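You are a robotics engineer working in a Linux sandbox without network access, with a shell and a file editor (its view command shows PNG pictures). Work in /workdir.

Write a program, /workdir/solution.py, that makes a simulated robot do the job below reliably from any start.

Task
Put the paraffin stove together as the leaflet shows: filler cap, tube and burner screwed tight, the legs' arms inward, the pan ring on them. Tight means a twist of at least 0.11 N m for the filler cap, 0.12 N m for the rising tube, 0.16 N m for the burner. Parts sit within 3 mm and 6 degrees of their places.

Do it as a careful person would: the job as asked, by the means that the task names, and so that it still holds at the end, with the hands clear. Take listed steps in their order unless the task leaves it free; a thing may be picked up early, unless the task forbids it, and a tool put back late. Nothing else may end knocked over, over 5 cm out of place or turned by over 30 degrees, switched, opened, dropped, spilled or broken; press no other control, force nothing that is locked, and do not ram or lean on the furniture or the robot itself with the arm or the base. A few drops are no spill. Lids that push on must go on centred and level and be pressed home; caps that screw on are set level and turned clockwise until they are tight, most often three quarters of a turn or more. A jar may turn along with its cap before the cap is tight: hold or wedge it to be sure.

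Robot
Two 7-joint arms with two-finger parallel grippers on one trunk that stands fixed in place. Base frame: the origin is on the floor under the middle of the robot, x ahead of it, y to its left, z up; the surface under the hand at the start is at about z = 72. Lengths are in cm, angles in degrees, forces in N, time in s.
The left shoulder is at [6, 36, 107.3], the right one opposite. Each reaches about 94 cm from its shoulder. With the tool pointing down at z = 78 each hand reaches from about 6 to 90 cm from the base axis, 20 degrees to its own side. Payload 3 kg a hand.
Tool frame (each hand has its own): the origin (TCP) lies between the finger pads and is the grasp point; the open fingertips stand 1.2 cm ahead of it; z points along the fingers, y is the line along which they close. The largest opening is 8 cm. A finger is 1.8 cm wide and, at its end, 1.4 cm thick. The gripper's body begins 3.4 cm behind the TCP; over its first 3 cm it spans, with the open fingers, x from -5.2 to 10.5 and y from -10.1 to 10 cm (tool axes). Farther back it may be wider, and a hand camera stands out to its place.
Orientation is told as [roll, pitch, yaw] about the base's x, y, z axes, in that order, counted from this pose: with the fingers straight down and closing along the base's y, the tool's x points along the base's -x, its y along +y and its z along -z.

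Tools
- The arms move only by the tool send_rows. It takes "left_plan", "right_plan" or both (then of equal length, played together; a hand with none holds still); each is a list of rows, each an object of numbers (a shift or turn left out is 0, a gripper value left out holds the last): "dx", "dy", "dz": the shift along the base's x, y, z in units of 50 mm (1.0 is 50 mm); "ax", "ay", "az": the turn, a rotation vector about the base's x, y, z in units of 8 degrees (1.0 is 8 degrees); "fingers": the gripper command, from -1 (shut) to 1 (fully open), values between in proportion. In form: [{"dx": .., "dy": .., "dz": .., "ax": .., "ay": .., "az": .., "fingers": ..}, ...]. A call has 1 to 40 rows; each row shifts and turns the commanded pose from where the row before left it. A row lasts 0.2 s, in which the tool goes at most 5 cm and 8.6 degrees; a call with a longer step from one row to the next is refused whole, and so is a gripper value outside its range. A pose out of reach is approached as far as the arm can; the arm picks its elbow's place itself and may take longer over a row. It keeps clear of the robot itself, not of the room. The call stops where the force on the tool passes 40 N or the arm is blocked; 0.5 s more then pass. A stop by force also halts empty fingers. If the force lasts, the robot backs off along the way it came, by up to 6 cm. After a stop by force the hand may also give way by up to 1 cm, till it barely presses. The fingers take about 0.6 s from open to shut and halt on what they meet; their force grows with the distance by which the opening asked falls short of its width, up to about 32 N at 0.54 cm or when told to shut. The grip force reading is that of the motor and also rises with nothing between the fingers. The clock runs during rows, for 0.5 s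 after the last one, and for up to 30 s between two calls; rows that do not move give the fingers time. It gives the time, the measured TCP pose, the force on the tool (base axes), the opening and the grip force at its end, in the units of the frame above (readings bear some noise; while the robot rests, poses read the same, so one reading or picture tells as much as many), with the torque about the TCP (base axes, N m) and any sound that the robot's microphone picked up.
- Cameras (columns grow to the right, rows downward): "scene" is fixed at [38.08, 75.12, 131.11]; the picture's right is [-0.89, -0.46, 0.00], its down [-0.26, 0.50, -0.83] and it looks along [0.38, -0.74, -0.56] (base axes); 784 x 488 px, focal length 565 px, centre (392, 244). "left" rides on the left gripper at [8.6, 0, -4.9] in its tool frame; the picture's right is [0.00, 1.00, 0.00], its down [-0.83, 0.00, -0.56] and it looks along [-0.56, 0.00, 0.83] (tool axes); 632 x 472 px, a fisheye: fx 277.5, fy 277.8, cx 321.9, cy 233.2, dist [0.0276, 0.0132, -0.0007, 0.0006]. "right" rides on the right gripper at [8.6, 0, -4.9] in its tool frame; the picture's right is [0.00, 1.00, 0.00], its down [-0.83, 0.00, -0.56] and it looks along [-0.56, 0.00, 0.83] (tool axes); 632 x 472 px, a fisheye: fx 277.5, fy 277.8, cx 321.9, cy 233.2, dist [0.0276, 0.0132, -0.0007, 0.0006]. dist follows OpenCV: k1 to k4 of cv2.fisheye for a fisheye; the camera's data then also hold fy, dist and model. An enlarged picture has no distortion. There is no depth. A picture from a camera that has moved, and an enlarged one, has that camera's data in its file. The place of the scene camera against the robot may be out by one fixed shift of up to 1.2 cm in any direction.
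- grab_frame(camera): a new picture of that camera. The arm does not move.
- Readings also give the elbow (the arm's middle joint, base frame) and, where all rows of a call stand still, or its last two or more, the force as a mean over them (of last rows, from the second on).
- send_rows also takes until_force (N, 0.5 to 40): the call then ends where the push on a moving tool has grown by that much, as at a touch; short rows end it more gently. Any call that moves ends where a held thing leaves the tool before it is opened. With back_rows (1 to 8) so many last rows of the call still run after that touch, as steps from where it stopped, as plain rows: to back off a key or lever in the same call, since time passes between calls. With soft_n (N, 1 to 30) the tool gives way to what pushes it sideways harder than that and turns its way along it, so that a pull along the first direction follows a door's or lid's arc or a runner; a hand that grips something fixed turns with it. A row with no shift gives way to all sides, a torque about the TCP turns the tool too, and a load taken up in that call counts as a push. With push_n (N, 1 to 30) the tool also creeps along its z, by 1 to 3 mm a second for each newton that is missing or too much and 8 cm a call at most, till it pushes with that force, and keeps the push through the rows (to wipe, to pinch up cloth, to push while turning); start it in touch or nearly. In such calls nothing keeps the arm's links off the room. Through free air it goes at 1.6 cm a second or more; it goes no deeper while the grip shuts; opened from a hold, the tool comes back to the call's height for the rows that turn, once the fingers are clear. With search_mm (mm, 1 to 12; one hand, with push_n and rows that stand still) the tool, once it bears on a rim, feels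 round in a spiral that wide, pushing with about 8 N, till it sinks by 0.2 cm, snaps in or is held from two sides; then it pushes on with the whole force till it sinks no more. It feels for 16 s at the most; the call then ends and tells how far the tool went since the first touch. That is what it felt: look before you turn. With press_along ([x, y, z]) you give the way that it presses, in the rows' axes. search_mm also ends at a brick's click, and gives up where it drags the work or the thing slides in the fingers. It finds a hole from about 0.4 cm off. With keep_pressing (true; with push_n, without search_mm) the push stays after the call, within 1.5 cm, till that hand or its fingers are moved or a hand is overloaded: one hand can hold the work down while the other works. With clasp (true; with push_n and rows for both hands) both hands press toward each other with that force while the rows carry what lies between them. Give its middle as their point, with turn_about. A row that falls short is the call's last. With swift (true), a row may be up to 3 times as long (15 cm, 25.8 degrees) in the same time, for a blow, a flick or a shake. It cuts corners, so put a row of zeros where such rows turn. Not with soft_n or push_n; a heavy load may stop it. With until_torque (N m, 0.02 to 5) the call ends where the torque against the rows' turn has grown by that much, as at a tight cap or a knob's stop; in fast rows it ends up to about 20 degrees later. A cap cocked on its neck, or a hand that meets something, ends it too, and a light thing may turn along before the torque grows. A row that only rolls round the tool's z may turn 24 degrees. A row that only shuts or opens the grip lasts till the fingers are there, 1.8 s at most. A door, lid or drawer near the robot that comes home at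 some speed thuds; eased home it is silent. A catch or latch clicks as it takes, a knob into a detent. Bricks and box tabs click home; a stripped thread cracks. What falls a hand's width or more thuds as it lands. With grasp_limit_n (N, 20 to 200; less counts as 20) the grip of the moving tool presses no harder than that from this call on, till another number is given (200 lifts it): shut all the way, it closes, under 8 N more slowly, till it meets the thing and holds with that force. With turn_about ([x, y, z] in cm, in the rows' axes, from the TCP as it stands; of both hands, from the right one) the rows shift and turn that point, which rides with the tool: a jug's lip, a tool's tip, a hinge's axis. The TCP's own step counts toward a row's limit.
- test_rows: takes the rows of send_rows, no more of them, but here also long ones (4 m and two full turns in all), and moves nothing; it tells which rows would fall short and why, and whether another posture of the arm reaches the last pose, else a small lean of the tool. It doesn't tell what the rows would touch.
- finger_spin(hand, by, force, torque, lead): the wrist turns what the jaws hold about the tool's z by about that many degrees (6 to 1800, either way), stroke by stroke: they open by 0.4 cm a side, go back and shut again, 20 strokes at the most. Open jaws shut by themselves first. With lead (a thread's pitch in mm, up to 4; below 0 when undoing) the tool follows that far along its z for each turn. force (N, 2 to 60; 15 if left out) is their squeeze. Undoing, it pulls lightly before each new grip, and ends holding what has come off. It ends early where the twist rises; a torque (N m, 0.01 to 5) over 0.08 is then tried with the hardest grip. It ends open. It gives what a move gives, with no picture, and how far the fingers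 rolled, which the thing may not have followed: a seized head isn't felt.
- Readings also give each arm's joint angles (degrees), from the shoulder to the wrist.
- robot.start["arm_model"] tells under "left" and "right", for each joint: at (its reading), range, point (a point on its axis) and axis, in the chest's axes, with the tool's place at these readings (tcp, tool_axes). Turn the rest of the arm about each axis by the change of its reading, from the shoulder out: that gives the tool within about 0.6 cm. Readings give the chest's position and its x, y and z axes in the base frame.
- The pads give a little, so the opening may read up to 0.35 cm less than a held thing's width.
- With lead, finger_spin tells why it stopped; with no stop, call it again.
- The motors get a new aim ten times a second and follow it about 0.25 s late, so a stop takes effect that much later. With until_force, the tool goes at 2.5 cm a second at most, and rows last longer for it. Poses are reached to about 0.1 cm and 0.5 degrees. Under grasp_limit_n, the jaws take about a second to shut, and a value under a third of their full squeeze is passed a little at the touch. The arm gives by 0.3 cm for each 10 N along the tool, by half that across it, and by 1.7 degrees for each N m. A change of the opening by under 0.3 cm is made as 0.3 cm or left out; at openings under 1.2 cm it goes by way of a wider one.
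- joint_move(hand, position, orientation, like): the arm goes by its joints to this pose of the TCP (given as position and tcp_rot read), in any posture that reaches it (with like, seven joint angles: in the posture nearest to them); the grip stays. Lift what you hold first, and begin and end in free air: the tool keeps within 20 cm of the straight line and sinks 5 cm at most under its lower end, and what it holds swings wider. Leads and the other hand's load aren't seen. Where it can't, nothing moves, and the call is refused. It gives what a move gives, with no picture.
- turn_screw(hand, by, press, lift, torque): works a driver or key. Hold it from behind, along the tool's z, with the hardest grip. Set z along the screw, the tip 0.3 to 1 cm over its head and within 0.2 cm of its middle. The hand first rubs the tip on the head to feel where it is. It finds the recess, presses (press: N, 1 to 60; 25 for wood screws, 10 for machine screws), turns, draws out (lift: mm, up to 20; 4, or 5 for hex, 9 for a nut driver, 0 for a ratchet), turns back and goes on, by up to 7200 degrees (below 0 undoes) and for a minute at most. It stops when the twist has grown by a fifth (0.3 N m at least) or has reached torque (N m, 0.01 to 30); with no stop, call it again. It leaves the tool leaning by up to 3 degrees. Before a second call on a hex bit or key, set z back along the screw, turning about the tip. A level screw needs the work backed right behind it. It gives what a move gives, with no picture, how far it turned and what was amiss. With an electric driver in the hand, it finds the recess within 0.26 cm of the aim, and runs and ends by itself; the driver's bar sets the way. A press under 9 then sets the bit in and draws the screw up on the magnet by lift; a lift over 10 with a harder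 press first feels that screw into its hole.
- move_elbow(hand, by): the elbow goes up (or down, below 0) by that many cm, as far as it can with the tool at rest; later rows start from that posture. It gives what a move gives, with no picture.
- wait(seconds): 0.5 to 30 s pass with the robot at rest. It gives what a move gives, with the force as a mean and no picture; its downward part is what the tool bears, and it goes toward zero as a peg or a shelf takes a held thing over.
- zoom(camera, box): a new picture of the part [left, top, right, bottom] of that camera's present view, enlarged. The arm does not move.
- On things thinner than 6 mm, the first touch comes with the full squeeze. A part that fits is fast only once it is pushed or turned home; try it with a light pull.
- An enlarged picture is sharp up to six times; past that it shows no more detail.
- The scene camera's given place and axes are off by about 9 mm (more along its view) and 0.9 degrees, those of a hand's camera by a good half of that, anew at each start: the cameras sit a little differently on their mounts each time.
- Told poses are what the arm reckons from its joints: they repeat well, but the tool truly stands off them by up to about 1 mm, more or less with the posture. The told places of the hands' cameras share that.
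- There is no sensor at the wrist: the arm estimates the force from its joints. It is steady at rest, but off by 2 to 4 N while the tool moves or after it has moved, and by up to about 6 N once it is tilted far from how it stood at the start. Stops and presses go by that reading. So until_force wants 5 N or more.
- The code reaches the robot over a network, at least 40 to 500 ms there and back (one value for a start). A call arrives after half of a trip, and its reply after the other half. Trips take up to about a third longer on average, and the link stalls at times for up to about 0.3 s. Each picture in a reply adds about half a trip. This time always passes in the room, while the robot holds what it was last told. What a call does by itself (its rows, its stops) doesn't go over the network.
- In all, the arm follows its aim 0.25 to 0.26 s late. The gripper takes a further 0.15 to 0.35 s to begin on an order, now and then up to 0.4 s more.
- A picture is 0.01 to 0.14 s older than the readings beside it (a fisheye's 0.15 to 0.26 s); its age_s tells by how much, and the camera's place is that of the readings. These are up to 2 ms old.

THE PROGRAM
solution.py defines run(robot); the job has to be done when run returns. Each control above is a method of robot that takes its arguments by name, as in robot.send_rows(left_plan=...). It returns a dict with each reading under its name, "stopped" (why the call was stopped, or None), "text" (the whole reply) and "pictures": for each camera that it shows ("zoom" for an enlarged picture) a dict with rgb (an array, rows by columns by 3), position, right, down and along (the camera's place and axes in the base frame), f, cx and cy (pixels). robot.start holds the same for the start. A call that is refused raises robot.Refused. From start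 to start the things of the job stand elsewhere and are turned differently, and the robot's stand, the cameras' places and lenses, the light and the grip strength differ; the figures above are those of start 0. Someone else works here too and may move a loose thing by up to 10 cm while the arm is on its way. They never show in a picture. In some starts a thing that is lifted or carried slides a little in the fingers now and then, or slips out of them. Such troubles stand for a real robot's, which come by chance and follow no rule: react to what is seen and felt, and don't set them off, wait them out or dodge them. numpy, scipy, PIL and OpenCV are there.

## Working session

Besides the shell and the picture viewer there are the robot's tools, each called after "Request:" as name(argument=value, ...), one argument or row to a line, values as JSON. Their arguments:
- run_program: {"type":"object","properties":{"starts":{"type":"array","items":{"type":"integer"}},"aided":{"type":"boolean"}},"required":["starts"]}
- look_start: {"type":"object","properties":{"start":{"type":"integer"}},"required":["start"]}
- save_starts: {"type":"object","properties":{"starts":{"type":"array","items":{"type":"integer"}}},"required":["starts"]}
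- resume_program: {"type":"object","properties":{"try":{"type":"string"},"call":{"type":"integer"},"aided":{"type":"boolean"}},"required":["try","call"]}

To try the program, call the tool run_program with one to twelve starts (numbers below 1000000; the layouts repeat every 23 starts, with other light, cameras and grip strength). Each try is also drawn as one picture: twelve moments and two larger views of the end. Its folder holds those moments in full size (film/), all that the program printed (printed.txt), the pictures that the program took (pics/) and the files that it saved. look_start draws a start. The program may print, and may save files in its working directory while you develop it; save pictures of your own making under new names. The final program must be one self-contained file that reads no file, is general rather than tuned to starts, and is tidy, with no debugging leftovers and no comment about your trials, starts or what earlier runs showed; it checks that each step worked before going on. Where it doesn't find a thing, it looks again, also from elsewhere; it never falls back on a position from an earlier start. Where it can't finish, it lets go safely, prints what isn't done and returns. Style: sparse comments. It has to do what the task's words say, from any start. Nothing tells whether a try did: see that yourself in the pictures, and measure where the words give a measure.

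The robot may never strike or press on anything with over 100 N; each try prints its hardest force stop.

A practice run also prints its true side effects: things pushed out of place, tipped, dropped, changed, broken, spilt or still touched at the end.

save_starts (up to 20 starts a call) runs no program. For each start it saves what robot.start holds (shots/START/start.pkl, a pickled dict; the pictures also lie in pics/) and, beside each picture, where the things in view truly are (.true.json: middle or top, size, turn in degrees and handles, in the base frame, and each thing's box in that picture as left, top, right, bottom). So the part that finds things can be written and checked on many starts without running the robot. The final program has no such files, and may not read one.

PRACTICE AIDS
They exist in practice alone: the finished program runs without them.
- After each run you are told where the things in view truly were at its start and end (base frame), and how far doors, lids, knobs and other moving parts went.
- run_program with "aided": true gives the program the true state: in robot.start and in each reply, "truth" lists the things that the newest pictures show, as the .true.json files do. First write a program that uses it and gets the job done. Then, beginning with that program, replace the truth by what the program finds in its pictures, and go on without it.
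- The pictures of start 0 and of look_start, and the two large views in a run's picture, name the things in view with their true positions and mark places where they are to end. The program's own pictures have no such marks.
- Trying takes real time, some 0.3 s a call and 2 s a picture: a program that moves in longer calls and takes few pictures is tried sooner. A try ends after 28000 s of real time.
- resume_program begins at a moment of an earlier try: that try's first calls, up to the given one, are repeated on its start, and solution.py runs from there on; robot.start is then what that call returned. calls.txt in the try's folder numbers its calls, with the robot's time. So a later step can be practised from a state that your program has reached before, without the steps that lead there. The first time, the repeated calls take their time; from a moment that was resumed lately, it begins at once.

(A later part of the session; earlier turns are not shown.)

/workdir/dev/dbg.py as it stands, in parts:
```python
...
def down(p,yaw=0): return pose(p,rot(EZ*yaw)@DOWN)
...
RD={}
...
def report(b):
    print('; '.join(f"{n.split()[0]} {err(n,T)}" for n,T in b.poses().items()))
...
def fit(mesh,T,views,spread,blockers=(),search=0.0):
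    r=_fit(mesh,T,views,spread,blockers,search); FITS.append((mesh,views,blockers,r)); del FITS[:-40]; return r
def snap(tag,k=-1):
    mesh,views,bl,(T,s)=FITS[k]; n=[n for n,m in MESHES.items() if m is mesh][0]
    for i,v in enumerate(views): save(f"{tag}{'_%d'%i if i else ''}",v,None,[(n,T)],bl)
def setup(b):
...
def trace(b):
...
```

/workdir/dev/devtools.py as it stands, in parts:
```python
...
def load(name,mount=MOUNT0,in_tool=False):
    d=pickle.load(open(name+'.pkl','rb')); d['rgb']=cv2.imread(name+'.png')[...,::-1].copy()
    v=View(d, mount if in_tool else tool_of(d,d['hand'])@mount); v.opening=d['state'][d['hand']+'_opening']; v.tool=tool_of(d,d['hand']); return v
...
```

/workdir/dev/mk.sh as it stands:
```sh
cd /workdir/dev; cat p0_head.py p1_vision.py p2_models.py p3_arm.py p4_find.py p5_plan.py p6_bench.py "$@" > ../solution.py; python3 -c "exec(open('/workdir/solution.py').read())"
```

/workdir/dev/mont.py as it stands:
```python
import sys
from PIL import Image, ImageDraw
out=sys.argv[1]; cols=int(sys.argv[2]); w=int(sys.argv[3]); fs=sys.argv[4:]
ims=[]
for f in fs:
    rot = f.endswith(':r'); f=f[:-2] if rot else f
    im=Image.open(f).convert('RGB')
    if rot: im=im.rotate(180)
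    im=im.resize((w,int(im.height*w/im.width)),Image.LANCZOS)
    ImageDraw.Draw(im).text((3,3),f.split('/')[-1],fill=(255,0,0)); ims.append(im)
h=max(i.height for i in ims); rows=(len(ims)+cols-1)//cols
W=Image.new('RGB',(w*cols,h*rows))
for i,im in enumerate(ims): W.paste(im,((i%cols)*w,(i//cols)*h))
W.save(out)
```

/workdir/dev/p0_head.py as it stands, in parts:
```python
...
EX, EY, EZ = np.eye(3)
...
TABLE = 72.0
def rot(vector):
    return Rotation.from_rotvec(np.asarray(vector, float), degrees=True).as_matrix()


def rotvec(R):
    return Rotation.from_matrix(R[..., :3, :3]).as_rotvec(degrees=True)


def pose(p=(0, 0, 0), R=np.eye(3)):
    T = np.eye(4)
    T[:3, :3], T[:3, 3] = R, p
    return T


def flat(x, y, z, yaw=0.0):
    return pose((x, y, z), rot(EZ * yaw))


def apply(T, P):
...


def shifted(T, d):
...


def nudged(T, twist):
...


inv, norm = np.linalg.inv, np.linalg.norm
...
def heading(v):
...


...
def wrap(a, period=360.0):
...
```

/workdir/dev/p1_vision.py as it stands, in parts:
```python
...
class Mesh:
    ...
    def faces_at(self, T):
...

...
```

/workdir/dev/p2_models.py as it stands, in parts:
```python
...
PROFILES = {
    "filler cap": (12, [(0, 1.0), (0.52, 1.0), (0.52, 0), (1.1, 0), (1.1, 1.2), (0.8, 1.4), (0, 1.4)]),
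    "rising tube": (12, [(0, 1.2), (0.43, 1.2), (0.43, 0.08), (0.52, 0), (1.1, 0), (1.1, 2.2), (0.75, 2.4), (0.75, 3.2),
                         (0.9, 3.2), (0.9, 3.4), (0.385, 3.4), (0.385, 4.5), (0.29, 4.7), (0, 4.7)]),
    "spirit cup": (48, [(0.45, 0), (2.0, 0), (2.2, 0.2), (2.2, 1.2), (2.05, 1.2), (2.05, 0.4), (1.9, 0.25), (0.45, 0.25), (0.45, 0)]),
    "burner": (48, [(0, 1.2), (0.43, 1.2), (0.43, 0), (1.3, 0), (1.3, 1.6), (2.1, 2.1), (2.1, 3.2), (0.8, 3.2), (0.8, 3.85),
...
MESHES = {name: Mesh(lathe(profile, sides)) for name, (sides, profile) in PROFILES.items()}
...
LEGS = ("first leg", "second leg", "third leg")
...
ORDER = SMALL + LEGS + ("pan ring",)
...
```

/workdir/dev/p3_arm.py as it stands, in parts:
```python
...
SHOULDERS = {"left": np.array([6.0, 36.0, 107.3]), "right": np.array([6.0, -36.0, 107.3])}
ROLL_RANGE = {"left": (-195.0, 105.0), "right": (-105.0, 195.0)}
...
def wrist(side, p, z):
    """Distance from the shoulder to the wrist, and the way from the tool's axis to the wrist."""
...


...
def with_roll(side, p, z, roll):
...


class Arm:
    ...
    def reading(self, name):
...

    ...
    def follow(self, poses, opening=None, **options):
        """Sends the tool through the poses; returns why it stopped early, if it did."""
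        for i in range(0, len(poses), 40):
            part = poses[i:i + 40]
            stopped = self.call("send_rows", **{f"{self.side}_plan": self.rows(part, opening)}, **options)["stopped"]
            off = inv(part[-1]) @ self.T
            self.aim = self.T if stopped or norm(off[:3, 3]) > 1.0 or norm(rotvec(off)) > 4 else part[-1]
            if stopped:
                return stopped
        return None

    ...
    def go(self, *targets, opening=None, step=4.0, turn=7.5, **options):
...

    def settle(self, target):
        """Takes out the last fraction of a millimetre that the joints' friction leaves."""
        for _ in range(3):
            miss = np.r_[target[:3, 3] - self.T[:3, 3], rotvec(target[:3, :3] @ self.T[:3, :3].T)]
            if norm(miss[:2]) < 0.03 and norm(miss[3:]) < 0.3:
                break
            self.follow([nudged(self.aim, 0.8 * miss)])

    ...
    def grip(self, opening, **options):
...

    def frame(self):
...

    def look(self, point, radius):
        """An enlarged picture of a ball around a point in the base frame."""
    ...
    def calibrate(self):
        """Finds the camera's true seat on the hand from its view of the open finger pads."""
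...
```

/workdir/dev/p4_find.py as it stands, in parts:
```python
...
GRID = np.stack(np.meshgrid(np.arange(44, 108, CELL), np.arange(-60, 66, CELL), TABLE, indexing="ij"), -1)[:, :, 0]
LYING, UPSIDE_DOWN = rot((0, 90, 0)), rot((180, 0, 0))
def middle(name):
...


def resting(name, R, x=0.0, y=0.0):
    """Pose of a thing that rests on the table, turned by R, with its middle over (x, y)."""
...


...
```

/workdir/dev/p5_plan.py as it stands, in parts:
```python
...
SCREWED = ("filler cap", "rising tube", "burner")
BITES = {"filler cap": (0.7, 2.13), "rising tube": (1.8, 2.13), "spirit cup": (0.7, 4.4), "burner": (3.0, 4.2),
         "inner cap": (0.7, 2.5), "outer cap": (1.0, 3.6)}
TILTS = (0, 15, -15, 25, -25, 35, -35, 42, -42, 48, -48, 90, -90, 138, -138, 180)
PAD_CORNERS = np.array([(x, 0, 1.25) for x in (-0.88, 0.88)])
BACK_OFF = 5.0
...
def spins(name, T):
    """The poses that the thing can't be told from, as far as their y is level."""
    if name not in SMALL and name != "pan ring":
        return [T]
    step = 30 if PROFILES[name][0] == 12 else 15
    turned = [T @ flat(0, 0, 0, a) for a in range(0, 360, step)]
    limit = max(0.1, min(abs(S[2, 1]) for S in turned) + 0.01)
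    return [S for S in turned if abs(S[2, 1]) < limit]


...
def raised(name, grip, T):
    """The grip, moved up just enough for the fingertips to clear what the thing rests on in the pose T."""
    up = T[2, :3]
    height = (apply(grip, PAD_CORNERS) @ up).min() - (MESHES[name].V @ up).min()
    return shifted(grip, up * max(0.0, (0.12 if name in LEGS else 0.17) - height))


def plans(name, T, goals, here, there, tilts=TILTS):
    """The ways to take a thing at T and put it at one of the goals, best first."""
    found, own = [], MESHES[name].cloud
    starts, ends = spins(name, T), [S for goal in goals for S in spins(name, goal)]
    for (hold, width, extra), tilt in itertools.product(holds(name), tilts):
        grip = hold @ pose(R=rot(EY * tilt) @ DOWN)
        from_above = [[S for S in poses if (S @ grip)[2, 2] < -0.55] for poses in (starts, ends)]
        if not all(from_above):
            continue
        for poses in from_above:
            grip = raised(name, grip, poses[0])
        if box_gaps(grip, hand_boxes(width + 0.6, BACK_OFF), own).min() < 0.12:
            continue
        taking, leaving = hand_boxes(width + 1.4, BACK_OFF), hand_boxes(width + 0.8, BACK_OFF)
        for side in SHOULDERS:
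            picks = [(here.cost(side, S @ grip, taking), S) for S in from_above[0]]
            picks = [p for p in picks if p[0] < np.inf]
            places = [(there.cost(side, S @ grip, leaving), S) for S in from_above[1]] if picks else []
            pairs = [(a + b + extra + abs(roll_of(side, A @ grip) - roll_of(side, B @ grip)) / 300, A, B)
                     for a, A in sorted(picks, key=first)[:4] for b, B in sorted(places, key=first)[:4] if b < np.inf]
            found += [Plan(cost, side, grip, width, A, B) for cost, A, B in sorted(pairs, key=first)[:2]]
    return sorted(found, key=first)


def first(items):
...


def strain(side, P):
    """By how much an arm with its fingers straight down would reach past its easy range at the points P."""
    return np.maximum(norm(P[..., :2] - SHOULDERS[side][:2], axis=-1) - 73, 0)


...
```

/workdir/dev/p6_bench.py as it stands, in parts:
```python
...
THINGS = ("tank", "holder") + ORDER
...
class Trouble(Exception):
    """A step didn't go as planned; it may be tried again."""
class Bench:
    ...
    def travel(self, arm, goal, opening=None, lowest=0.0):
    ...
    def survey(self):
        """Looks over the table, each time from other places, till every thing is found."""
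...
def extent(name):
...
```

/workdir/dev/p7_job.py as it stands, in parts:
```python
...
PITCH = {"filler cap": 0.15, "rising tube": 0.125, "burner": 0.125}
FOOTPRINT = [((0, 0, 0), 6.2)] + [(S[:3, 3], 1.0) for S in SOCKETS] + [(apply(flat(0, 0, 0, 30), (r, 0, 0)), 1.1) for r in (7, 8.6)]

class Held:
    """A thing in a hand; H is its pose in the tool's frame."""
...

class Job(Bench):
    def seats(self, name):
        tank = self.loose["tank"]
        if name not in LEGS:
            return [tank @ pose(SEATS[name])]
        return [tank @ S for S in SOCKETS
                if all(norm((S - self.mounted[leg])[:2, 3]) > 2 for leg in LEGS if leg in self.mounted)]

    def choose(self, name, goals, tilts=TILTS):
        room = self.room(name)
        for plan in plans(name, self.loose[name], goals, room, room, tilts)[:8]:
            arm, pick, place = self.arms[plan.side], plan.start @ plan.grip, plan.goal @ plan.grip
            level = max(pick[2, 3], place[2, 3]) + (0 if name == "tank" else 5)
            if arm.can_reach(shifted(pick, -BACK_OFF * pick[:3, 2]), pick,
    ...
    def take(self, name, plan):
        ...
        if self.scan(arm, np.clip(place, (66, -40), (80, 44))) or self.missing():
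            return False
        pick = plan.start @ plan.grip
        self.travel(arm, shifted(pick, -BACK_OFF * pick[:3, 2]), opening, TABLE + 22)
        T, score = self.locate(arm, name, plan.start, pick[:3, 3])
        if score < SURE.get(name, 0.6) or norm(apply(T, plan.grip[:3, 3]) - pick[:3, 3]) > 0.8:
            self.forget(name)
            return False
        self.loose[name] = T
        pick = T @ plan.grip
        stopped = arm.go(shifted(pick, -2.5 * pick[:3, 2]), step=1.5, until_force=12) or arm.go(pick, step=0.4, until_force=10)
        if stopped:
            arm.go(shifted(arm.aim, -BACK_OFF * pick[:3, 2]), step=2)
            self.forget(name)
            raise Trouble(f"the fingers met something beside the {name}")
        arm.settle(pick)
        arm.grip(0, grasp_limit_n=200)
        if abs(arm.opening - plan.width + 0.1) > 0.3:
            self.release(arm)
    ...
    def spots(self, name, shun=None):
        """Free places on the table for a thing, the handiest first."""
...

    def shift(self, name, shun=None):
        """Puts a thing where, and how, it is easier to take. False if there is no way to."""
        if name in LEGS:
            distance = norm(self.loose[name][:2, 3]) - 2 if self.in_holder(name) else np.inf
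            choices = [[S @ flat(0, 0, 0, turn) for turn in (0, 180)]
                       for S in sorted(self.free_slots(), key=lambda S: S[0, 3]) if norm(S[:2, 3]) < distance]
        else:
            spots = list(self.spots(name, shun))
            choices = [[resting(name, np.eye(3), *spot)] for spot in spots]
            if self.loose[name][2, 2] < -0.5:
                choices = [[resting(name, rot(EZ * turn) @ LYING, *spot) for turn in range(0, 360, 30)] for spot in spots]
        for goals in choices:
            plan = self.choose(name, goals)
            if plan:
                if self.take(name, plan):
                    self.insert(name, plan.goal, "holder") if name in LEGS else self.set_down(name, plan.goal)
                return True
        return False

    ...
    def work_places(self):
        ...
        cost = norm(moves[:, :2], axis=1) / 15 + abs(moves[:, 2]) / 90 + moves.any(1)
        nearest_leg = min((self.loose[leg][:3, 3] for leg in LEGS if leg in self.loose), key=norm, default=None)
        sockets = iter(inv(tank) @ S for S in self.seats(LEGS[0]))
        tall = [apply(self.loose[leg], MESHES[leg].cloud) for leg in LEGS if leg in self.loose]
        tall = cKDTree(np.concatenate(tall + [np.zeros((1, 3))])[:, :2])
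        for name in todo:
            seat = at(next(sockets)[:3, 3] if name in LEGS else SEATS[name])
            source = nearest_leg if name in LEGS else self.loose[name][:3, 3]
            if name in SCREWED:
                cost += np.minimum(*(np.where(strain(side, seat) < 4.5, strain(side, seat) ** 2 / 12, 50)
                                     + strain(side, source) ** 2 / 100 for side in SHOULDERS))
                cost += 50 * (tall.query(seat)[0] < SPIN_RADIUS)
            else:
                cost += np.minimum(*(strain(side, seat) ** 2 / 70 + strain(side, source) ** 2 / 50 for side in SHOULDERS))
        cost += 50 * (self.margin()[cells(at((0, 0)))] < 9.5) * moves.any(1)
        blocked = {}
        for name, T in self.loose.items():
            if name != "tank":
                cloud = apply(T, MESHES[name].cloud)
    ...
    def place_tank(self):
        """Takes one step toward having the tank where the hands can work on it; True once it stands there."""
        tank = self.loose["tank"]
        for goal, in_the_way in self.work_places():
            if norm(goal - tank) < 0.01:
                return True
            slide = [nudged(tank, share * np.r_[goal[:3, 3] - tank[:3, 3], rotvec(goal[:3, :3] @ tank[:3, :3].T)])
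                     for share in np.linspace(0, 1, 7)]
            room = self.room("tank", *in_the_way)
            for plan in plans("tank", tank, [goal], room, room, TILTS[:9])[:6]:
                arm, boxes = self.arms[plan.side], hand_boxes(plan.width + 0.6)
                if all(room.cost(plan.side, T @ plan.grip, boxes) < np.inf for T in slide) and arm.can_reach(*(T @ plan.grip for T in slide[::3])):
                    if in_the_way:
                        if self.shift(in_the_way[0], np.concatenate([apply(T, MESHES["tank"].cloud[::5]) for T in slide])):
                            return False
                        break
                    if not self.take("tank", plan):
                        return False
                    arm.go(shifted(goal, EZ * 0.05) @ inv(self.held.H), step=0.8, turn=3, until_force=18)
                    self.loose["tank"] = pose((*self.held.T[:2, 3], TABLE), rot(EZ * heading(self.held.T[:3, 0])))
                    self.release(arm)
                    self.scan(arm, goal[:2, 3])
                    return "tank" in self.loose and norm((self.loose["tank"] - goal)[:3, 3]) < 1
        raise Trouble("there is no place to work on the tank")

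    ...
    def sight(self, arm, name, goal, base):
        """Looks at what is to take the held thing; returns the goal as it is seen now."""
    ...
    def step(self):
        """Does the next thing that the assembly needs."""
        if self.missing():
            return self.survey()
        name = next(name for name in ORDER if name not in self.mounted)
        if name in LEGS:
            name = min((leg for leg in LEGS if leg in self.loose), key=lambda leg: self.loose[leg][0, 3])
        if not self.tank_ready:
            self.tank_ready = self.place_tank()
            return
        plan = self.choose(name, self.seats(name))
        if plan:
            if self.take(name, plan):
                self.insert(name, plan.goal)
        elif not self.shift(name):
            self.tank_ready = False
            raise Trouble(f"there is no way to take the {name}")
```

```bash
cd /workdir/dev && python3 - <<'EOF'
import re
def sub(f,a,b):
    s=open(f).read(); assert s.count(a)==1,(f,a,s.count(a)); open(f,'w').write(s.replace(a,b))
sub('p5_plan.py','''    step = 30 if PROFILES[name][0] == 12 else 15
    turned = [T @ flat(0, 0, 0, a) for a in range(0, 360, step)]
    limit = max(0.1, min(abs(S[2, 1]) for S in turned) + 0.01)
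    return [S for S in turned if abs(S[2, 1]) < limit]
''','''    if abs(T[2, 2]) < 0.99:
        return [T @ flat(0, 0, 0, heading(T[2, :2]) + a) for a in (0, 180)]
    return [T @ flat(0, 0, 0, a) for a in range(0, 360, 30 if PROFILES[name][0] == 12 else 15)]
''')
sub('p5_plan.py','''    up = T[2, :3]
    height = (apply(grip, PAD_CORNERS) @ up).min() - (MESHES[name].V @ up).min()
    return shifted(grip, up * max(0.0, (0.12 if name in LEGS else 0.17) - height))
''','''    floor = max(TABLE, apply(T, MESHES[name].V)[:, 2].min())
    height = apply(T @ grip, PAD_CORNERS)[:, 2].min() - floor
    return shifted(grip, T[2, :3] * max(0.0, (0.12 if name in LEGS else 0.17) - height))
''')
sub('p5_plan.py','TILTS = (0, 15, -15, 25, -25, 35, -35, 42, -42, 48, -48, 90, -90, 138, -138, 180)',
 'TILTS = (0, 10, -10, 18, -18, 26, -26, 35, -35, 42, -42, 48, -48, 52, -52, 90, -90, 138, -138, 180)')
sub('p5_plan.py','''            pairs = [(a + b + extra + abs(''','''            pairs = [(a + b + extra + 0.5 * bool(tilt % 90) + abs(''')
sub('p2_models.py','''[(0.45, 0), (2.0, 0), (2.2, 0.2), (2.2, 1.2), (2.05, 1.2), (2.05, 0.4), (1.9, 0.25), (0.45, 0.25), (0.45, 0)]''',
'''[(0.45, 0), (2.0, 0), (2.2, 0.2), (2.2, 1.2), (2.05, 1.2), (2.05, 0.45), (2.02, 0.35), (1.95, 0.28), (1.85, 0.25),
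                        (0.45, 0.25), (0.45, 0)]''')
sub('p7_job.py','''        self.loose[name] = T
        pick = T @ plan.grip
''','''        self.loose[name] = T = min(spins(name, T), key=lambda S: norm(rotvec(inv(S) @ plan.start)))
        pick = T @ raised(name, plan.grip, T)
''')
sub('p7_job.py','TILTS[:9]','TILTS[:11]')
sub('p7_job.py','''        if name in SCREWED:
            self.screw(arm, name)
''','''
    def gauge(self, arm, name):
        """Sees how a part stands on its stud; returns how far it has yet to go down."""
        seat = self.sight(arm, name, self.seats(name)[0], "tank")
        T = pose((*seat[:2, 3], self.poses()[name][2, 3]), rot(EZ * heading(self.poses()[name][:3, 0])))
        view, blockers = arm.look(apply(T, middle(name)), extent(name) + 0.8), self.blockers(arm, name)
        T, score = max((fit(MESHES[name], shifted(T, EZ * up) @ flat(0, 0, 0, turn), [view], (0.02, 0.02, 0.2, 0.3, 0.3, 8), blockers)
                        for up in (-0.15, 0.05) for turn in (0, 15)), key=second)
        if score < 0.5:
            raise Trouble(f"the {name} doesn't stand on its stud")
        self.mounted[name] = inv(self.loose["tank"]) @ T
        return T[2, 3] - seat[2, 3]

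    def follow_tank(self, arm, name, turn):
        """Sees how far the tank has gone along with a clockwise turn of one of its parts."""
        tank, axis, view = self.loose["tank"], pose(self.poses()[name][:3, 3]), arm.frame()
        blockers = [arm.blockers(), MESHES[name].faces_at(self.poses()[name])]
        T, score = max((fit(MESHES["tank"], axis @ flat(0, 0, 0, -a) @ inv(axis) @ tank, [view], (0.15, 0.15, 0.06, 0, 0, 3), blockers)
                        for a in np.arange(0, turn + 5, 6)), key=second)
        self.loose["tank"] = T
        along = -wrap(heading(T[:3, 0]) - heading(tank[:3, 0]))
        self.mounted[name] = self.mounted[name] @ flat(0, 0, 0, along - turn)
        return along

    def twist(self, arm, name, turn):
        rows = int(np.ceil(turn / (6 if turn <= 30 else 15)))
        poses = [nudged(arm.aim, np.r_[0, 0, 0, 0, 0, -turn * k / rows]) for k in range(rows + 1)]
        stopped = arm.follow(poses[:1] + poses, push_n=PRESS[name], keep_pressing=True)
        arm.aim = pose((*poses[-1][:2, 3], arm.T[2, 3]), poses[-1][:3, :3])
        if stopped:
            raise Trouble(stopped)
        return self.follow_tank(arm, name, turn)

    def screw(self, name):
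        """Turns a part down its thread till the tank, pressed onto the table, turns along with it."""
        T = self.poses()[name]
        arm = min(self.arms.values(), key=lambda arm: wrist(arm.side, T[:3, 3], -EZ)[0])
        opening = BITES[name][1] + 1.2

        def grip_pose(above=0.0):
            T = self.poses()[name]
            G = with_roll(arm.side, T[:3, 3] + EZ * (GRIP_HEIGHT[name] + above), -EZ, ROLL_RANGE[arm.side][1] - 35)
            return nudged(G, np.r_[0, 0, 0, 0, 0, wrap(heading(T[:3, 0]) - heading(G[:3, 0]), 30)])

        self.travel(arm, grip_pose(4), opening)
        self.gauge(arm, name)
        for _ in range(12):
            arm.go(grip_pose(), step=0.5, turn=20)
            free = (self.gauge(arm, name) - 0.05) / PITCH[name] * 360
            arm.go(grip_pose())
            arm.settle(grip_pose())
            arm.grip(0, grasp_limit_n=200)
            left = 240
            while left and name not in self.tight:
                turn = min(left, 120 if free > 120 else 30)
                if self.twist(arm, name, turn) > 4:
                    self.tight.add(name)
                left, free = left - turn, free - turn
            arm.grip(opening)
            if name in self.tight:
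                break
        self.gauge(arm, name)
        arm.go(shifted(arm.aim, EZ * BACK_OFF), step=1.5)
''')
sub('p7_job.py','''        name = next(name for name in ORDER if name not in self.mounted)
''','''        name = next(name for name in ORDER if name not in self.mounted or name in SCREWED and name not in self.tight)
        if name in self.mounted:
            return self.screw(name)
''')
sub('p7_job.py','FOOTPRINT =','''PRESS = {"filler cap": 15, "rising tube": 18, "burner": 24}
GRIP_HEIGHT = {"filler cap": 1.45, "rising tube": 2.2, "burner": 3.0}
FOOTPRINT =''')
sub('p7_job.py','''class Job(Bench):
''','''class Job(Bench):
    def __init__(self, robot):
        super().__init__(robot)
        self.tight, self.tank_ready = set(), False

''')
sub('p7_job.py','''            spots = list(self.spots(name, shun))
            choices = [[resting(name, np.eye(3), *spot)] for spot in spots]
            if self.loose[name][2, 2] < -0.5:
                choices = [[resting(name, rot(EZ * turn) @ LYING, *spot) for turn in range(0, 360, 30)] for spot in spots]
''','''            choices = self.stopovers(name, shun)
''')
sub('p7_job.py','''    def shift(self, name, shun=None):''','''    def stopovers(self, name, shun):
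        """Resting poses on the table from which a thing can be put in its place, the best first."""
        room, seats, rated = self.room(name), self.seats(name)[:1], []
        lying = abs(self.loose[name][2, 2]) < 0.7
        for rank, spot in enumerate(self.spots(name, shun)):
            for R in [rot(EZ * turn) @ LYING for turn in range(0, 360, 30)] if lying else [np.eye(3)]:
                T = resting(name, R, *spot)
                onward = plans(name, T, seats, room, room, (-48, 48, -52, 52) if lying else TILTS[:5])
                if onward or shun is not None:
                    rated.append((rank / 2 + (onward[0].cost if onward else 30), T))
        return [[T] for _, T in sorted(rated, key=first)[:12]]

    def shift(self, name, shun=None):''')
sub('p5_plan.py','''def strain(''','''def second(items):
    return items[1]


def strain(''')
EOF
cat >> dbg.py <<'EOF'

import glob,os
def rel(name):
    t={t['name']:t for t in RD['r'].get('truth',[])}
    if 'stove tank' not in t or NM.get(name,name) not in t: return ''
    a,b=t['stove tank'],t[NM.get(name,name)]
    return f"[y{a['yaw']:.0f} foot{b['foot_top_z'][0]} t{b['tilt']} r{wrap(b['yaw']-a['yaw']):.0f}]"
KEYS=('loose','mounted','bare','leaflet','rounds','tight','tank_ready')
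def checkpoint(b):
    d={k:(dict(v) if isinstance(v,dict) else v) for k,v in b.__dict__.items() if not callable(v) and k not in('arms','held')}
    d['held']=b.held and (b.held.arm.side,b.held.name,b.held.H,b.held.width)
    d['arms']={s:(a.mount,a.aim) for s,a in b.arms.items()}
    d['where']=RD['r']['left_position']+RD['r']['right_position']
    pickle.dump(d,open(f"ck_{RD['r']['time_s']:.1f}.pkl",'wb'))
def restore(b,start):
    c=[(abs(float(f.split('ck_')[1][:-4])-start['time_s']),-os.path.getmtime(f),f) for f in glob.glob('/workdir/runs/*/ck_*.pkl')]
    for _,_,f in sorted(c)[:12]:
        d=pickle.load(open(f,'rb'))
        if norm(np.array(d['where'])-np.array(list(start['left_position'])+list(start['right_position'])))<.3: break
    else: raise SystemExit('no checkpoint')
    for s,(m,aim) in d.pop('arms').items(): b.arms[s].mount,b.arms[s].aim=m,aim
    h=d.pop('held'); d.pop('where')
    for k,v in d.items():
        if k=='loose': dict.update(b.loose,v)
        else: setattr(b,k,v)
    if h: b.held=Held(b.arms[h[0]],h[1],np.eye(4)); b.held.H,b.held.width=h[2:]
def trace2(b):
    def hook(n,after):
        f=getattr(b,n)
        def g(*a,**k):
            r=f(*a,**k); after(r,*a,**k); return r
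        setattr(b,n,g)
    hook('gauge',lambda r,arm,name: print(f"\n   gauge {r:.3f} {rel(name)}",end=''))
    hook('twist',lambda r,arm,name,turn: print(f" |{turn} a{r:.0f} q{max(f[3][1] for f in FITS[-int((turn+5)/6):]):.2f} z{arm.T[2,3]:.2f} T{arm.reading('ft_torque')[2]:.2f}{rel(name)}",end=''))
EOF
cat > e10.py <<'EOF'
def run(robot):
    b=Job(robot); setup(b); trace(b); trace2(b); RD['verbose']=0
    if robot.start['time_s']>0: restore(b,robot.start)
    else:
        for a in b.arms.values(): a.calibrate()
        b.survey()
    for i in range(30):
        if len(b.mounted)==len(ORDER): break
        checkpoint(b)
        try: b.step()
        except Trouble as t: print('\nTROUBLE',t); snap('trouble'); break
    print(); report(b)
EOF
cat > mock.py <<'EOF'
import json,glob,time,sys
for f in sorted(glob.glob('/workdir/dev/p[0-9]_*.py')): exec(open(f).read())
np.set_printoptions(precision=2,suppress=True,linewidth=170)
NM={'inner burner cap':'inner cap','outer burner cap':'outer cap','stove tank':'tank','leg holder':'holder'}
class A:
    def __init__(s,side): s.side=side
    def can_reach(s,*a): return True
def mock(s):
    th={}
    for f in glob.glob(f'/workdir/shots/{s}/pics/*.true.json'):
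        for t in json.load(open(f))['things']: th[(t['name'],tuple(t['centre']))]=t
    j=Job.__new__(Job); j.loose={}; j.mounted={}; j.held=None; j.arms={k:A(k) for k in SHOULDERS}; legs=iter(LEGS); j.tight=set()
    for t in th.values():
        n=NM.get(t['name'],t['name']); T=flat(*t['centre'][:2],72,t['yaw'])
        if n=='stove leg': n=next(legs); T=T@pose((1.45,0,.8))
        if n=='tank': T=T@pose((-.64,-.85,0))
        if n=='rising tube': T=resting(n,rot(EZ*t['yaw'])@LYING,*t['centre'][:2])
        if n in THINGS: j.loose[n]=T
    if 'holder' not in j.loose: j.loose['holder']=flat(72.4,-18.6,72,-98)
    x0=min(T[0,3] for T in j.loose.values()); x0=min(x0-3.5,58)
    j.bare=(GRID[...,0]>x0)&(GRID[...,1]<52); j.leaflet=(1,flat(x0+40,5,72)); j.tank_ready=False
    return j
EOF
sh mk.sh p7_job.py dbg.py e10.py; time python3 t5.py
```

```text
0 [77.72  6.18] -> [68. 13.] 20 [] 1.0s fil:l10/1 ris:l38/5 spi:l26/4 bur:l10/1 inn:l0/3 out:l0/2 fir:r0/0 sec:l0/1 thi:NONE pan:r35/3 0.2s
1 [83.76  7.93] -> [70. 10.] 0 [] 1.1s fil:l18/3 ris:l38/6 spi:l18/1 bur:r10/2 inn:l10/4 out:l10/3 fir:r0/0 sec:l0/2 thi:r0/2 pan:r0/0 0.3s
2 [79.07  3.89] -> [68.  6.] 0 [] 1.1s fil:l18/2 ris:l38/5 spi:l0/0 bur:l0/0 inn:l18/3 out:l0/3 fir:r0/1 sec:r18/2 thi:NONE pan:r0/0 0.3s
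3 [76.16  7.35] -> [71. 10.] 20 [] 1.2s fil:r35/3 ris:NONE spi:l0/0 bur:r18/2 inn:l18/3 out:l18/3 fir:r0/0 sec:r0/3 thi:NONE pan:r0/0 0.3s
4 [79.83  7.41] -> [68.  7.] 0 [] 1.2s fil:l0/1 ris:NONE spi:l18/2 bur:l0/0 inn:l0/3 out:l0/2 fir:r0/0 sec:r18/4 thi:NONE pan:r0/0 0.3s
5 [80.18  8.82] -> [68. 15.] 0 ['rising tube'] 1.1s fil:l0/1 spi:l18/2 bur:l0/0 inn:l18/3 out:l10/4 fir:r0/0 sec:NONE thi:NONE pan:r0/0 0.3s
6 [80.17  3.75] -> [69.  2.] -20 [] 1.1s fil:r18/3 ris:l38/4 spi:l18/1 bur:l0/0 inn:l0/3 out:l10/3 fir:r0/1 sec:r10/2 thi:r0/2 pan:r0/0 0.4s
7 [71.44  8.33] -> [65.  8.] 0 [] 1.1s fil:l0/1 ris:l38/5 spi:l0/0 bur:l0/0 inn:l0/3 out:l10/2 fir:r0/1 sec:r0/1 thi:NONE pan:r0/0 0.4s
8 [76.15  6.61] -> [68.  6.] 0 [] 1.2s fil:l0/2 ris:NONE spi:r18/1 bur:l0/0 inn:l0/3 out:l0/2 fir:r0/0 sec:r0/2 thi:NONE pan:r0/0 0.5s
9 [78.46 -2.66] -> [67. -3.] 0 ['filler cap'] 1.1s ris:l38/4 spi:l0/0 bur:l18/1 inn:l0/3 out:l18/4 fir:r0/1 sec:r0/1 thi:r0/1 pan:r0/0 0.3s
10 [64.67  1.42] -> [64.67  1.42] 0 [] 1.1s fil:l10/2 ris:NONE spi:NONE bur:l0/0 inn:l0/3 out:l18/4 fir:r0/0 sec:r0/1 thi:r0/1 pan:r0/0 0.3s
11 [83.73  8.03] -> [65. 11.] -20 ['burner'] 1.1s fil:l26/3 ris:NONE spi:l0/0 inn:l0/3 out:l0/2 fir:r0/0 sec:l0/1 thi:r26/3 pan:r0/0 0.3s
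real	0m51.570s
user	0m51.681s
sys	0m0.084s
```

Request:
run_program(
  starts=[7],
  aided=true,
)

```text
start 7: the program ran to its end; ended at 252 s after 165 calls; force stops 0; side effects: none; picture: runs/014_start7/film.png
truly, at the start (base frame, cm): stove tank middle [72.4, 8.8, 76.0], turned -27.0 degrees; stove leg middle [71.4, -7.9, 80.8], turned -78.0 degrees; stove leg middle [76.8, -6.7, 80.8], turned -78.0 degrees; stove leg middle [82.2, -5.6, 80.8], turned -78.0 degrees; pan ring middle [72.1, -25.9, 72.4], turned 118.0 degrees; spirit cup middle [69.2, 30.6, 72.6], turned 67.0 degrees; inner burner cap middle [58.9, 22.1, 72.6], turned 179.0 degrees; outer burner cap middle [81.1, 43.7, 72.9], turned -12.0 degrees; filler cap middle [72.4, 40.5, 72.7], turned 168.0 degrees; rising tube middle [76.5, 27.4, 73.1], turned 82.0 degrees; burner middle [63.3, 39.7, 74.0], turned -34.0 degrees; leg holder middle [77.3, -8.1, 73.8], turned -78.0 degrees
truly, at the end (base frame, cm): stove tank middle [65.0, 6.0, 76.0], turned -40.0 degrees; stove leg middle [71.4, -7.9, 80.8], turned -78.0 degrees; stove leg middle [76.8, -6.7, 80.8], turned -78.0 degrees; stove leg middle [82.2, -5.6, 80.8], turned -78.0 degrees; pan ring middle [72.1, -25.9, 72.4], turned 118.0 degrees; spirit cup middle [69.2, 30.6, 72.6], turned 67.0 degrees; inner burner cap middle [58.9, 22.1, 72.6], turned 179.0 degrees; outer burner cap middle [81.1, 43.7, 72.9], turned -12.0 degrees; filler cap middle [61.2, 2.5, 79.9], turned 127.0 degrees; rising tube middle [76.5, 27.4, 73.1], turned 82.0 degrees; burner middle [63.3, 39.7, 74.0], turned -34.0 degrees; sheave middle [61.5, -56.5, 72.8], turned -90.0 degrees; leaflet middle [105.4, 6.4, 85.3], turned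 -90.0 degrees; leg holder middle [77.3, -8.1, 73.8], turned -78.0 degrees; sheave middle [61.5, -66.5, 72.8], turned -90.0 degrees; middle plate middle [72.0, -59.3, 73.6], turned -90.0 degrees

[61s] take tank left c0.5 tilt 0/0 to 63,6 True w1.09
[93s] take filler cap left c1.1 tilt 0/0 to 61,2 True w2.06  held 0.93 e(-0,-1,0) H[-0.02  0.    1.51]  sight 0.75  gap 0.58 F[-2.1  0.5  0.5] off[-0.08  0.01]  sight 0.82
   gauge 0.542 [y-27 foot79.7 t0 r167]  sight 0.80
   gauge 0.425 [y-27 foot79.7 t0 r167] |120 a-0 q0.49 z80.99 T0.30[y-27 foot79.6 t0 r47] |120 a0 q0.53 z80.90 T0.32[y-27 foot79.6 t0 r-73]  sight 0.81
   gauge 0.386 [y-27 foot79.6 t0 r-73] |120 a0 q0.53 z80.87 T0.16[y-27 foot79.5 t0 r168] |120 a0 q0.55 z80.77 T0.28[y-27 foot79.5 t0 r50]  sight 0.79
   gauge 0.227 [y-27 foot79.5 t0 r50] |120 a0 q0.52 z80.87 T0.20[y-27 foot79.4 t0 r-71] |120 a-0 q0.52 z80.79 T-0.11[y-27 foot79.4 t0 r169]  sight 0.78
   gauge 0.150 [y-27 foot79.4 t0 r169] |120 a-0 q0.53 z80.76 T0.07[y-27 foot79.3 t0 r49] |30 a0 q0.51 z80.74 T0.06[y-27 foot79.3 t0 r18] |30 a0 q0.58 z80.71 T0.12[y-27 foot79.3 t0 r-12] |30 a-0 q0.55 z80.67 T0.09[y-27 foot79.3 t0 r-42] |30 a-0 q0.56 z80.65 T0.10[y-27 foot79.3 t0 r-72]  sight 0.78
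   gauge 0.057 [y-28 foot79.3 t0 r-72] |30 a0 q0.66 z80.67 T0.21[y-28 foot79.2 t0 r-101] |30 a-0 q0.59 z80.64 T-0.09[y-28 foot79.2 t0 r-130] |30 a-0 q0.53 z80.61 T0.07[y-28 foot79.2 t0 r-160] |30 a-0 q0.52 z80.52 T0.23[y-28 foot79.2 t0 r177] |30 a12 q0.75 z80.40 T0.34[y-40 foot79.2 t0 r167]  sight 0.73
   gauge -0.029 [y-40 foot79.2 t0 r167]
TROUBLE the fingers met something beside the rising tube

tank e(-0,0,0)y0; outer e(-0,0,-0); burner e(0,0,-0); inner e(1,-0,0); spirit e(-0,0,-0); holder e(1,-1,-0); first e(1,-0,-0)y-0; second e(1,-1,-0)y-0; third e(1,-0,-0)y-0; pan e(1,-1,0); filler e(-0,-0,-0)
```

```bash
cd /workdir/runs/014_start7 && ls | head -50 | tr '\n' ' '; tail -12 calls.txt | cut -c1-420; sed -n 100,112p calls.txt | cut -c1-160
```

```text
calls.txt ck_114.0.pkl ck_231.2.pkl ck_37.8.pkl ck_73.6.pkl film film.png pics printed.txt s001_held.pkl s001_held.png s002_sight.pkl s002_sight.png s003_sight.pkl s003_sight.png s004_sight.pkl s004_sight.png s005_sight.pkl s005_sight.png s006_sight.pkl s006_sight.png s007_sight.pkl s007_sight.png s008_sight.pkl s008_sight.png s009_sight.pkl s009_sight.png solution.py trouble.pkl trouble.png 154 229.3 s zoom
155 231.2 s send_rows
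156 231.6 s test_rows
157 234.2 s send_rows
158 238.4 s send_rows
159 238.8 s zoom
160 244.2 s send_rows
161 245.4 s send_rows
162 245.8 s zoom
163 247.8 s send_rows
164 250.3 s send_rows
165 251.8 s send_rows
100 151.8 s send_rows
101 152.1 s grab_frame
102 154.5 s send_rows
103 157.8 s send_rows
104 158.1 s zoom
105 159.0 s zoom
106 160.3 s send_rows
107 161.4 s send_rows
108 162.4 s send_rows
109 163.9 s send_rows
110 166.7 s send_rows
111 167.0 s grab_frame
112 170.8 s send_rows
```

View /workdir/runs/014_start7/trouble.png

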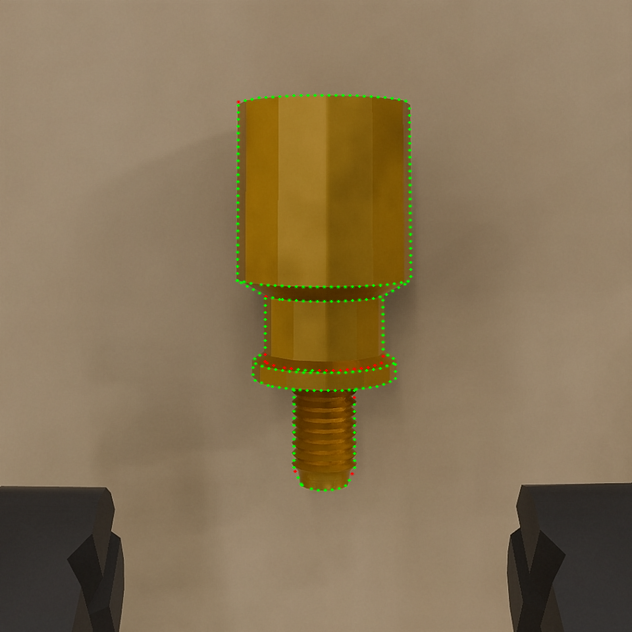

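```bash
cd /workdir/dev && cat >> dbg.py <<'EOF'
_follow=Arm.follow
def follow(self,poses,opening=None,**o):
    s=_follow(self,poses,opening,**o)
    if s and RD.get('stops',1): print(f"\n   STOP {s[:70]} left {np.round(poses[-1][:3,3]-self.T[:3,3],2)} F{self.reading('force')} T{self.reading('ft_torque')} z{np.round(self.T[:3,2],2)} p{self.T[:3,3]}",end='')
    return s
Arm.follow=follow
EOF
sh mk.sh p7_job.py dbg.py e10.py
```

```text
(no output)
```

Request:
resume_program(
  try="014_start7",
  call=155,
  aided=true,
)

```text
start 7: the program ran to its end; ended at 253 s after 12 calls; force stops 0; side effects: none; picture: runs/015_start7/film.png
truly, at the start (base frame, cm): stove tank middle [72.4, 8.8, 76.0], turned -27.0 degrees; stove leg middle [71.4, -7.9, 80.8], turned -78.0 degrees; stove leg middle [76.8, -6.7, 80.8], turned -78.0 degrees; stove leg middle [82.2, -5.6, 80.8], turned -78.0 degrees; pan ring middle [72.1, -25.9, 72.4], turned 118.0 degrees; spirit cup middle [69.2, 30.6, 72.6], turned 67.0 degrees; inner burner cap middle [58.9, 22.1, 72.6], turned 179.0 degrees; outer burner cap middle [81.1, 43.7, 72.9], turned -12.0 degrees; filler cap middle [72.4, 40.5, 72.7], turned 168.0 degrees; rising tube middle [76.5, 27.4, 73.1], turned 82.0 degrees; burner middle [63.3, 39.7, 74.0], turned -34.0 degrees; leg holder middle [77.3, -8.1, 73.8], turned -78.0 degrees
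truly, at the end (base frame, cm): stove tank middle [65.0, 6.0, 76.0], turned -40.0 degrees; stove leg middle [71.4, -7.9, 80.8], turned -78.0 degrees; stove leg middle [76.8, -6.7, 80.8], turned -78.0 degrees; stove leg middle [82.2, -5.6, 80.8], turned -78.0 degrees; pan ring middle [72.1, -25.9, 72.4], turned 118.0 degrees; spirit cup middle [69.2, 30.6, 72.6], turned 67.0 degrees; inner burner cap middle [58.9, 22.1, 72.6], turned 179.0 degrees; outer burner cap middle [81.1, 43.7, 72.9], turned -12.0 degrees; filler cap middle [61.2, 2.5, 79.9], turned 127.0 degrees; rising tube middle [76.5, 27.4, 73.1], turned 82.0 degrees; burner middle [63.3, 39.7, 74.0], turned -34.0 degrees; sheave middle [61.5, -56.5, 72.8], turned -90.0 degrees; leaflet middle [105.4, 6.4, 85.3], turned -90.0 degrees; leg holder middle [77.3, -8.1, 73.8], turned -78.0 degrees; sheave middle [61.5, -66.5, 72.8], turned -90.0 degrees; middle plate middle [72.0, -59.3, 73.6], turned -90.0 degrees

   STOP stopped in row 7 (left hand): the force on the tool changed by as much left [-0.12 -0.25  0.3 ] F[-0.3  3.   2.1] T[-0.07 -0.01  0.24] z[-0.08 -0.62 -0.78] p[76.57 27.08 73.5 ]
TROUBLE the fingers met something beside the rising tube

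tank e(-0,0,0)y0; outer e(-0,0,-0); burner e(0,0,-0); inner e(1,-0,0); spirit e(-0,0,-0); holder e(1,-1,-0); first e(1,-0,-0)y-0; second e(1,-1,-0)y-0; third e(1,-0,-0)y-0; pan e(1,-1,0); filler e(-0,-0,-0)
```

```bash
cd /workdir/dev && cat > ed.py <<'EOF'
def sub(f,a,b):
    s=open(f).read(); assert s.count(a)==1,(f,a[:80],s.count(a)); open(f,'w').write(s.replace(a,b))
EOF
python3 - <<'EOF'
exec(open('ed.py').read())
sub('p3_arm.py','norm(off[:3, 3]) > 1.0 or norm(rotvec(off)) > 4 else','norm(off[:3, 3]) > 0.16 or norm(rotvec(off)) > 0.9 else')
sub('p3_arm.py','if norm(miss[:2]) < 0.03 and norm(miss[3:]) < 0.3:','if norm(miss[:3] * (1, 1, 0.5)) < 0.03 and norm(miss[3:]) < 0.3:')
EOF
sh mk.sh p7_job.py dbg.py e10.py
```

```text
(no output)
```

Request:
resume_program(
  try="014_start7",
  call=155,
  aided=true,
)

```text
start 7: the program ran to its end; ended at 522 s after 181 calls; force stops 3, the hardest at 47 N; side effects: none; picture: runs/016_start7/film.png
truly, at the start (base frame, cm): stove tank middle [72.4, 8.8, 76.0], turned -27.0 degrees; stove leg middle [71.4, -7.9, 80.8], turned -78.0 degrees; stove leg middle [76.8, -6.7, 80.8], turned -78.0 degrees; stove leg middle [82.2, -5.6, 80.8], turned -78.0 degrees; pan ring middle [72.1, -25.9, 72.4], turned 118.0 degrees; spirit cup middle [69.2, 30.6, 72.6], turned 67.0 degrees; inner burner cap middle [58.9, 22.1, 72.6], turned 179.0 degrees; outer burner cap middle [81.1, 43.7, 72.9], turned -12.0 degrees; filler cap middle [72.4, 40.5, 72.7], turned 168.0 degrees; rising tube middle [76.5, 27.4, 73.1], turned 82.0 degrees; burner middle [63.3, 39.7, 74.0], turned -34.0 degrees; leg holder middle [77.3, -8.1, 73.8], turned -78.0 degrees
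truly, at the end (base frame, cm): stove tank middle [66.0, 5.2, 76.0], turned -54.0 degrees; stove leg middle [71.4, -7.9, 80.8], turned -78.0 degrees; stove leg middle [76.8, -6.7, 80.8], turned -78.0 degrees; stove leg middle [82.2, -5.6, 80.8], turned -78.0 degrees; pan ring middle [72.1, -25.9, 72.4], turned 118.0 degrees; spirit cup middle [64.9, 5.2, 83.0], turned 44.0 degrees; inner burner cap middle [58.9, 22.1, 72.6], turned 179.0 degrees; outer burner cap middle [81.1, 43.7, 72.9], turned -12.0 degrees; filler cap middle [61.5, 2.8, 79.9], turned 113.0 degrees; rising tube middle [64.9, 5.3, 81.4], turned 96.0 degrees; burner middle [64.9, 5.3, 85.2], turned -57.0 degrees; leg holder middle [77.3, -8.1, 73.8], turned -78.0 degrees; sheave middle [61.5, -56.5, 72.8], turned -90.0 degrees; sheave middle [61.5, -66.5, 72.8], turned -90.0 degrees; leaflet middle [105.4, 6.4, 85.3], turned -90.0 degrees; middle plate middle [72.0, -59.3, 73.6], turned -90.0 degrees
t0 r36] |120 a0 q0.82 z81.50 T0.06[y-40 foot79.3 t0 r-84] |120 a0 q0.68 z81.42 T0.11[y-40 foot79.3 t0 r156]  sight 0.81
   gauge 0.252 [y-40 foot79.3 t0 r156] |120 a0 q0.59 z81.36 T0.07[y-41 foot79.2 t0 r38] |120 a1 q0.66 z81.25 T0.27[y-41 foot79.2 t0 r-82]
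   STOP stopped in row 1 (left hand): the force on the tool passed its limit a left [ 0.02 -0.02  0.81] F[-3.1  2.   1.5] T[-0.15 -0.33  0.14] z[ 0.  0. -1.] p[64.39  5.81 80.44]  sight 0.81
   gauge 0.172 [y-41 foot79.2 t0 r-82] |120 a0 q0.84 z81.34 T0.24[y-41 foot79.1 t0 r159] |120 a0 q0.67 z81.29 T0.22[y-41 foot79.1 t0 r39]
   STOP stopped in row 1 (left hand): the force on the tool passed its limit a left [ 0.11 -0.03  0.94] F[-1.4  0.5  1.9] T[-0.16  0.03  0.12] z[ 0.  0. -1.] p[64.53  5.7  80.35]  sight 0.81
   gauge 0.092 [y-41 foot79.1 t0 r40] |120 a0 q0.82 z81.17 T0.02[y-41 foot79.1 t0 r-81] |30 a-0 q0.56 z81.14 T0.11[y-41 foot79.0 t0 r-111] |30 a-0 q0.49 z81.12 T0.08[y-41 foot79.0 t0 r-141] |30 a0 q0.44 z81.07 T0.03[y-41 foot79.0 t0 r-171] |30 a0 q0.45 z81.04 T0.30[y-41 foot79.0 t0 r160]  sight 0.82
   gauge 0.017 [y-41 foot79.0 t0 r160] |30 a2 q0.47 z81.00 T0.35[y-43 foot79.0 t0 r150] |30 a2 q0.52 z80.83 T0.47[y-46 foot79.0 t0 r150] |30 a3 q0.77 z80.59 T0.57[y-48 foot79.0 t0 r150] |30 a6 q0.82 z80.42 T0.56[y-54 foot79.0 t0 r150]
   STOP stopped in row 1 (left hand): the force on the tool passed its limit a left [-0.22  0.1   0.15] F[-3.2  2.2  3.8] T[-0.15 -0.21  0.06] z[ 0.   -0.01 -1.  ] p[64.95  5.42 80.27]  sight 0.84
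   gauge 0.010 [y-54 foot79.0 t0 r151]
[456s] take spirit cup left c0.1 tilt 0/0 to 65,5 True w4.26  held 0.82 e(0,-0,-0) H[-0.01 -0.01  1.42]  sight 0.76  gap 0.01 F[-1.9  2.7  3.3] off[-0.04 -0.05]
[496s] take burner left c0.0 tilt 0/0 to 65,5 True w4.12  held 0.84 e(-0,-0,-1) H[-0.07 -0.    2.98]  sight 0.63
   STOP stopped in row 13 (left hand): the force on the tool changed by as muc left [ 0.01  0.04 -0.76] F[-0.7  0.2  1.4] T[ 0.07 -0.07 -0.01] z[-0.01 -0.   -1.  ] p[64.94  5.26 86.19]
   STOP stopped in row 6 (left hand): the force on the tool changed by as much left [ 0.02 -0.01 -0.69] F[-0.5  1.   1.1] T[-0.16 -0.24  0.04] z[-0. -0. -1.] p[64.92  5.27 86.19]  gap 0.54 F[-0.5  1.   1.1] off[-0.04 -0.02]
TROUBLE the rising tube isn't where it was

tank e(1,0,0)y0; outer e(-0,0,-0); inner e(1,-0,0); holder e(1,-1,-0); first e(1,-0,-0)y-0; second e(1,-1,-0)y-0; third e(1,-0,-0)y-0; pan e(1,-1,0); filler e(0,-1,-0); rising e(1,-0,-0); spirit e(1,-0,0); burner e(1,-1,0)
```

```bash
cd /workdir/runs/016_start7 && head -7 printed.txt | cut -c1-330; ls *.png | tr '\n' ' '; grep -il "sound\|crack\|click" * 2>/dev/null; cd /workdir/dev; python3 mont.py /tmp/m.png 4 420 $(ls ../runs/016_start7/s00[12]_*.png) $(ls ../runs/016_start7/s01[0-4]_*.png) ../runs/016_start7/trouble.png
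```

```text
[256s] take rising tube left c5.2 tilt 39/52 to 64,6 True w2.1  held 0.71 e(-0,0,-0) H[0.87 0.   1.7 ]  sight 0.70
   STOP stopped in row 12 (left hand): the force on the tool changed by as muc left [ 0.01 -0.09 -0.54] F[-1.4  2.9  1.4] T[-0.19  0.03  0.24] z[ 0.28 -0.73 -0.62] p[63.73  6.58 81.23]
   STOP stopped in row 5 (left hand): the force on the tool changed by as much left [ 0.    0.   -0.64] F[-1.6  3.2  1.9] T[-0.17  0.01  0.22] z[ 0.29 -0.73 -0.62] p[63.73  6.58 81.23]  gap 0.49 F[-1.6  3.2  1.9] off[0.03 0.03]  sight 0.76
   gauge 0.501 [y-40 foot79.5 t0 r151]  sight 0.80
   gauge 0.497 [y-40 foot79.5 t0 r151] |120 a0 q0.65 z81.59 T0.05[y-40 foot79.5 t0 r31] |120 a0 q0.69 z81.53 T-0.06[y-40 foot79.4 t0 r-89]  sight 0.79
   gauge 0.428 [y-40 foot79.4 t0 r-84] |120 a0 q0.61 z81.61 T0.04[y-40 foot79.4 t0 r156] |120 a0 q0.68 z81.55 T-0.04[y-40 foot79.3 t0 r37]  sight 0.81
film.png s001_held.png s002_sight.png s003_sight.png s004_sight.png s005_sight.png s006_sight.png s007_sight.png s008_sight.png s009_sight.png s010_sight.png s011_sight.png s012_held.png s013_sight.png s014_held.png s015_sight.png trouble.png s011_sight.pkl
```

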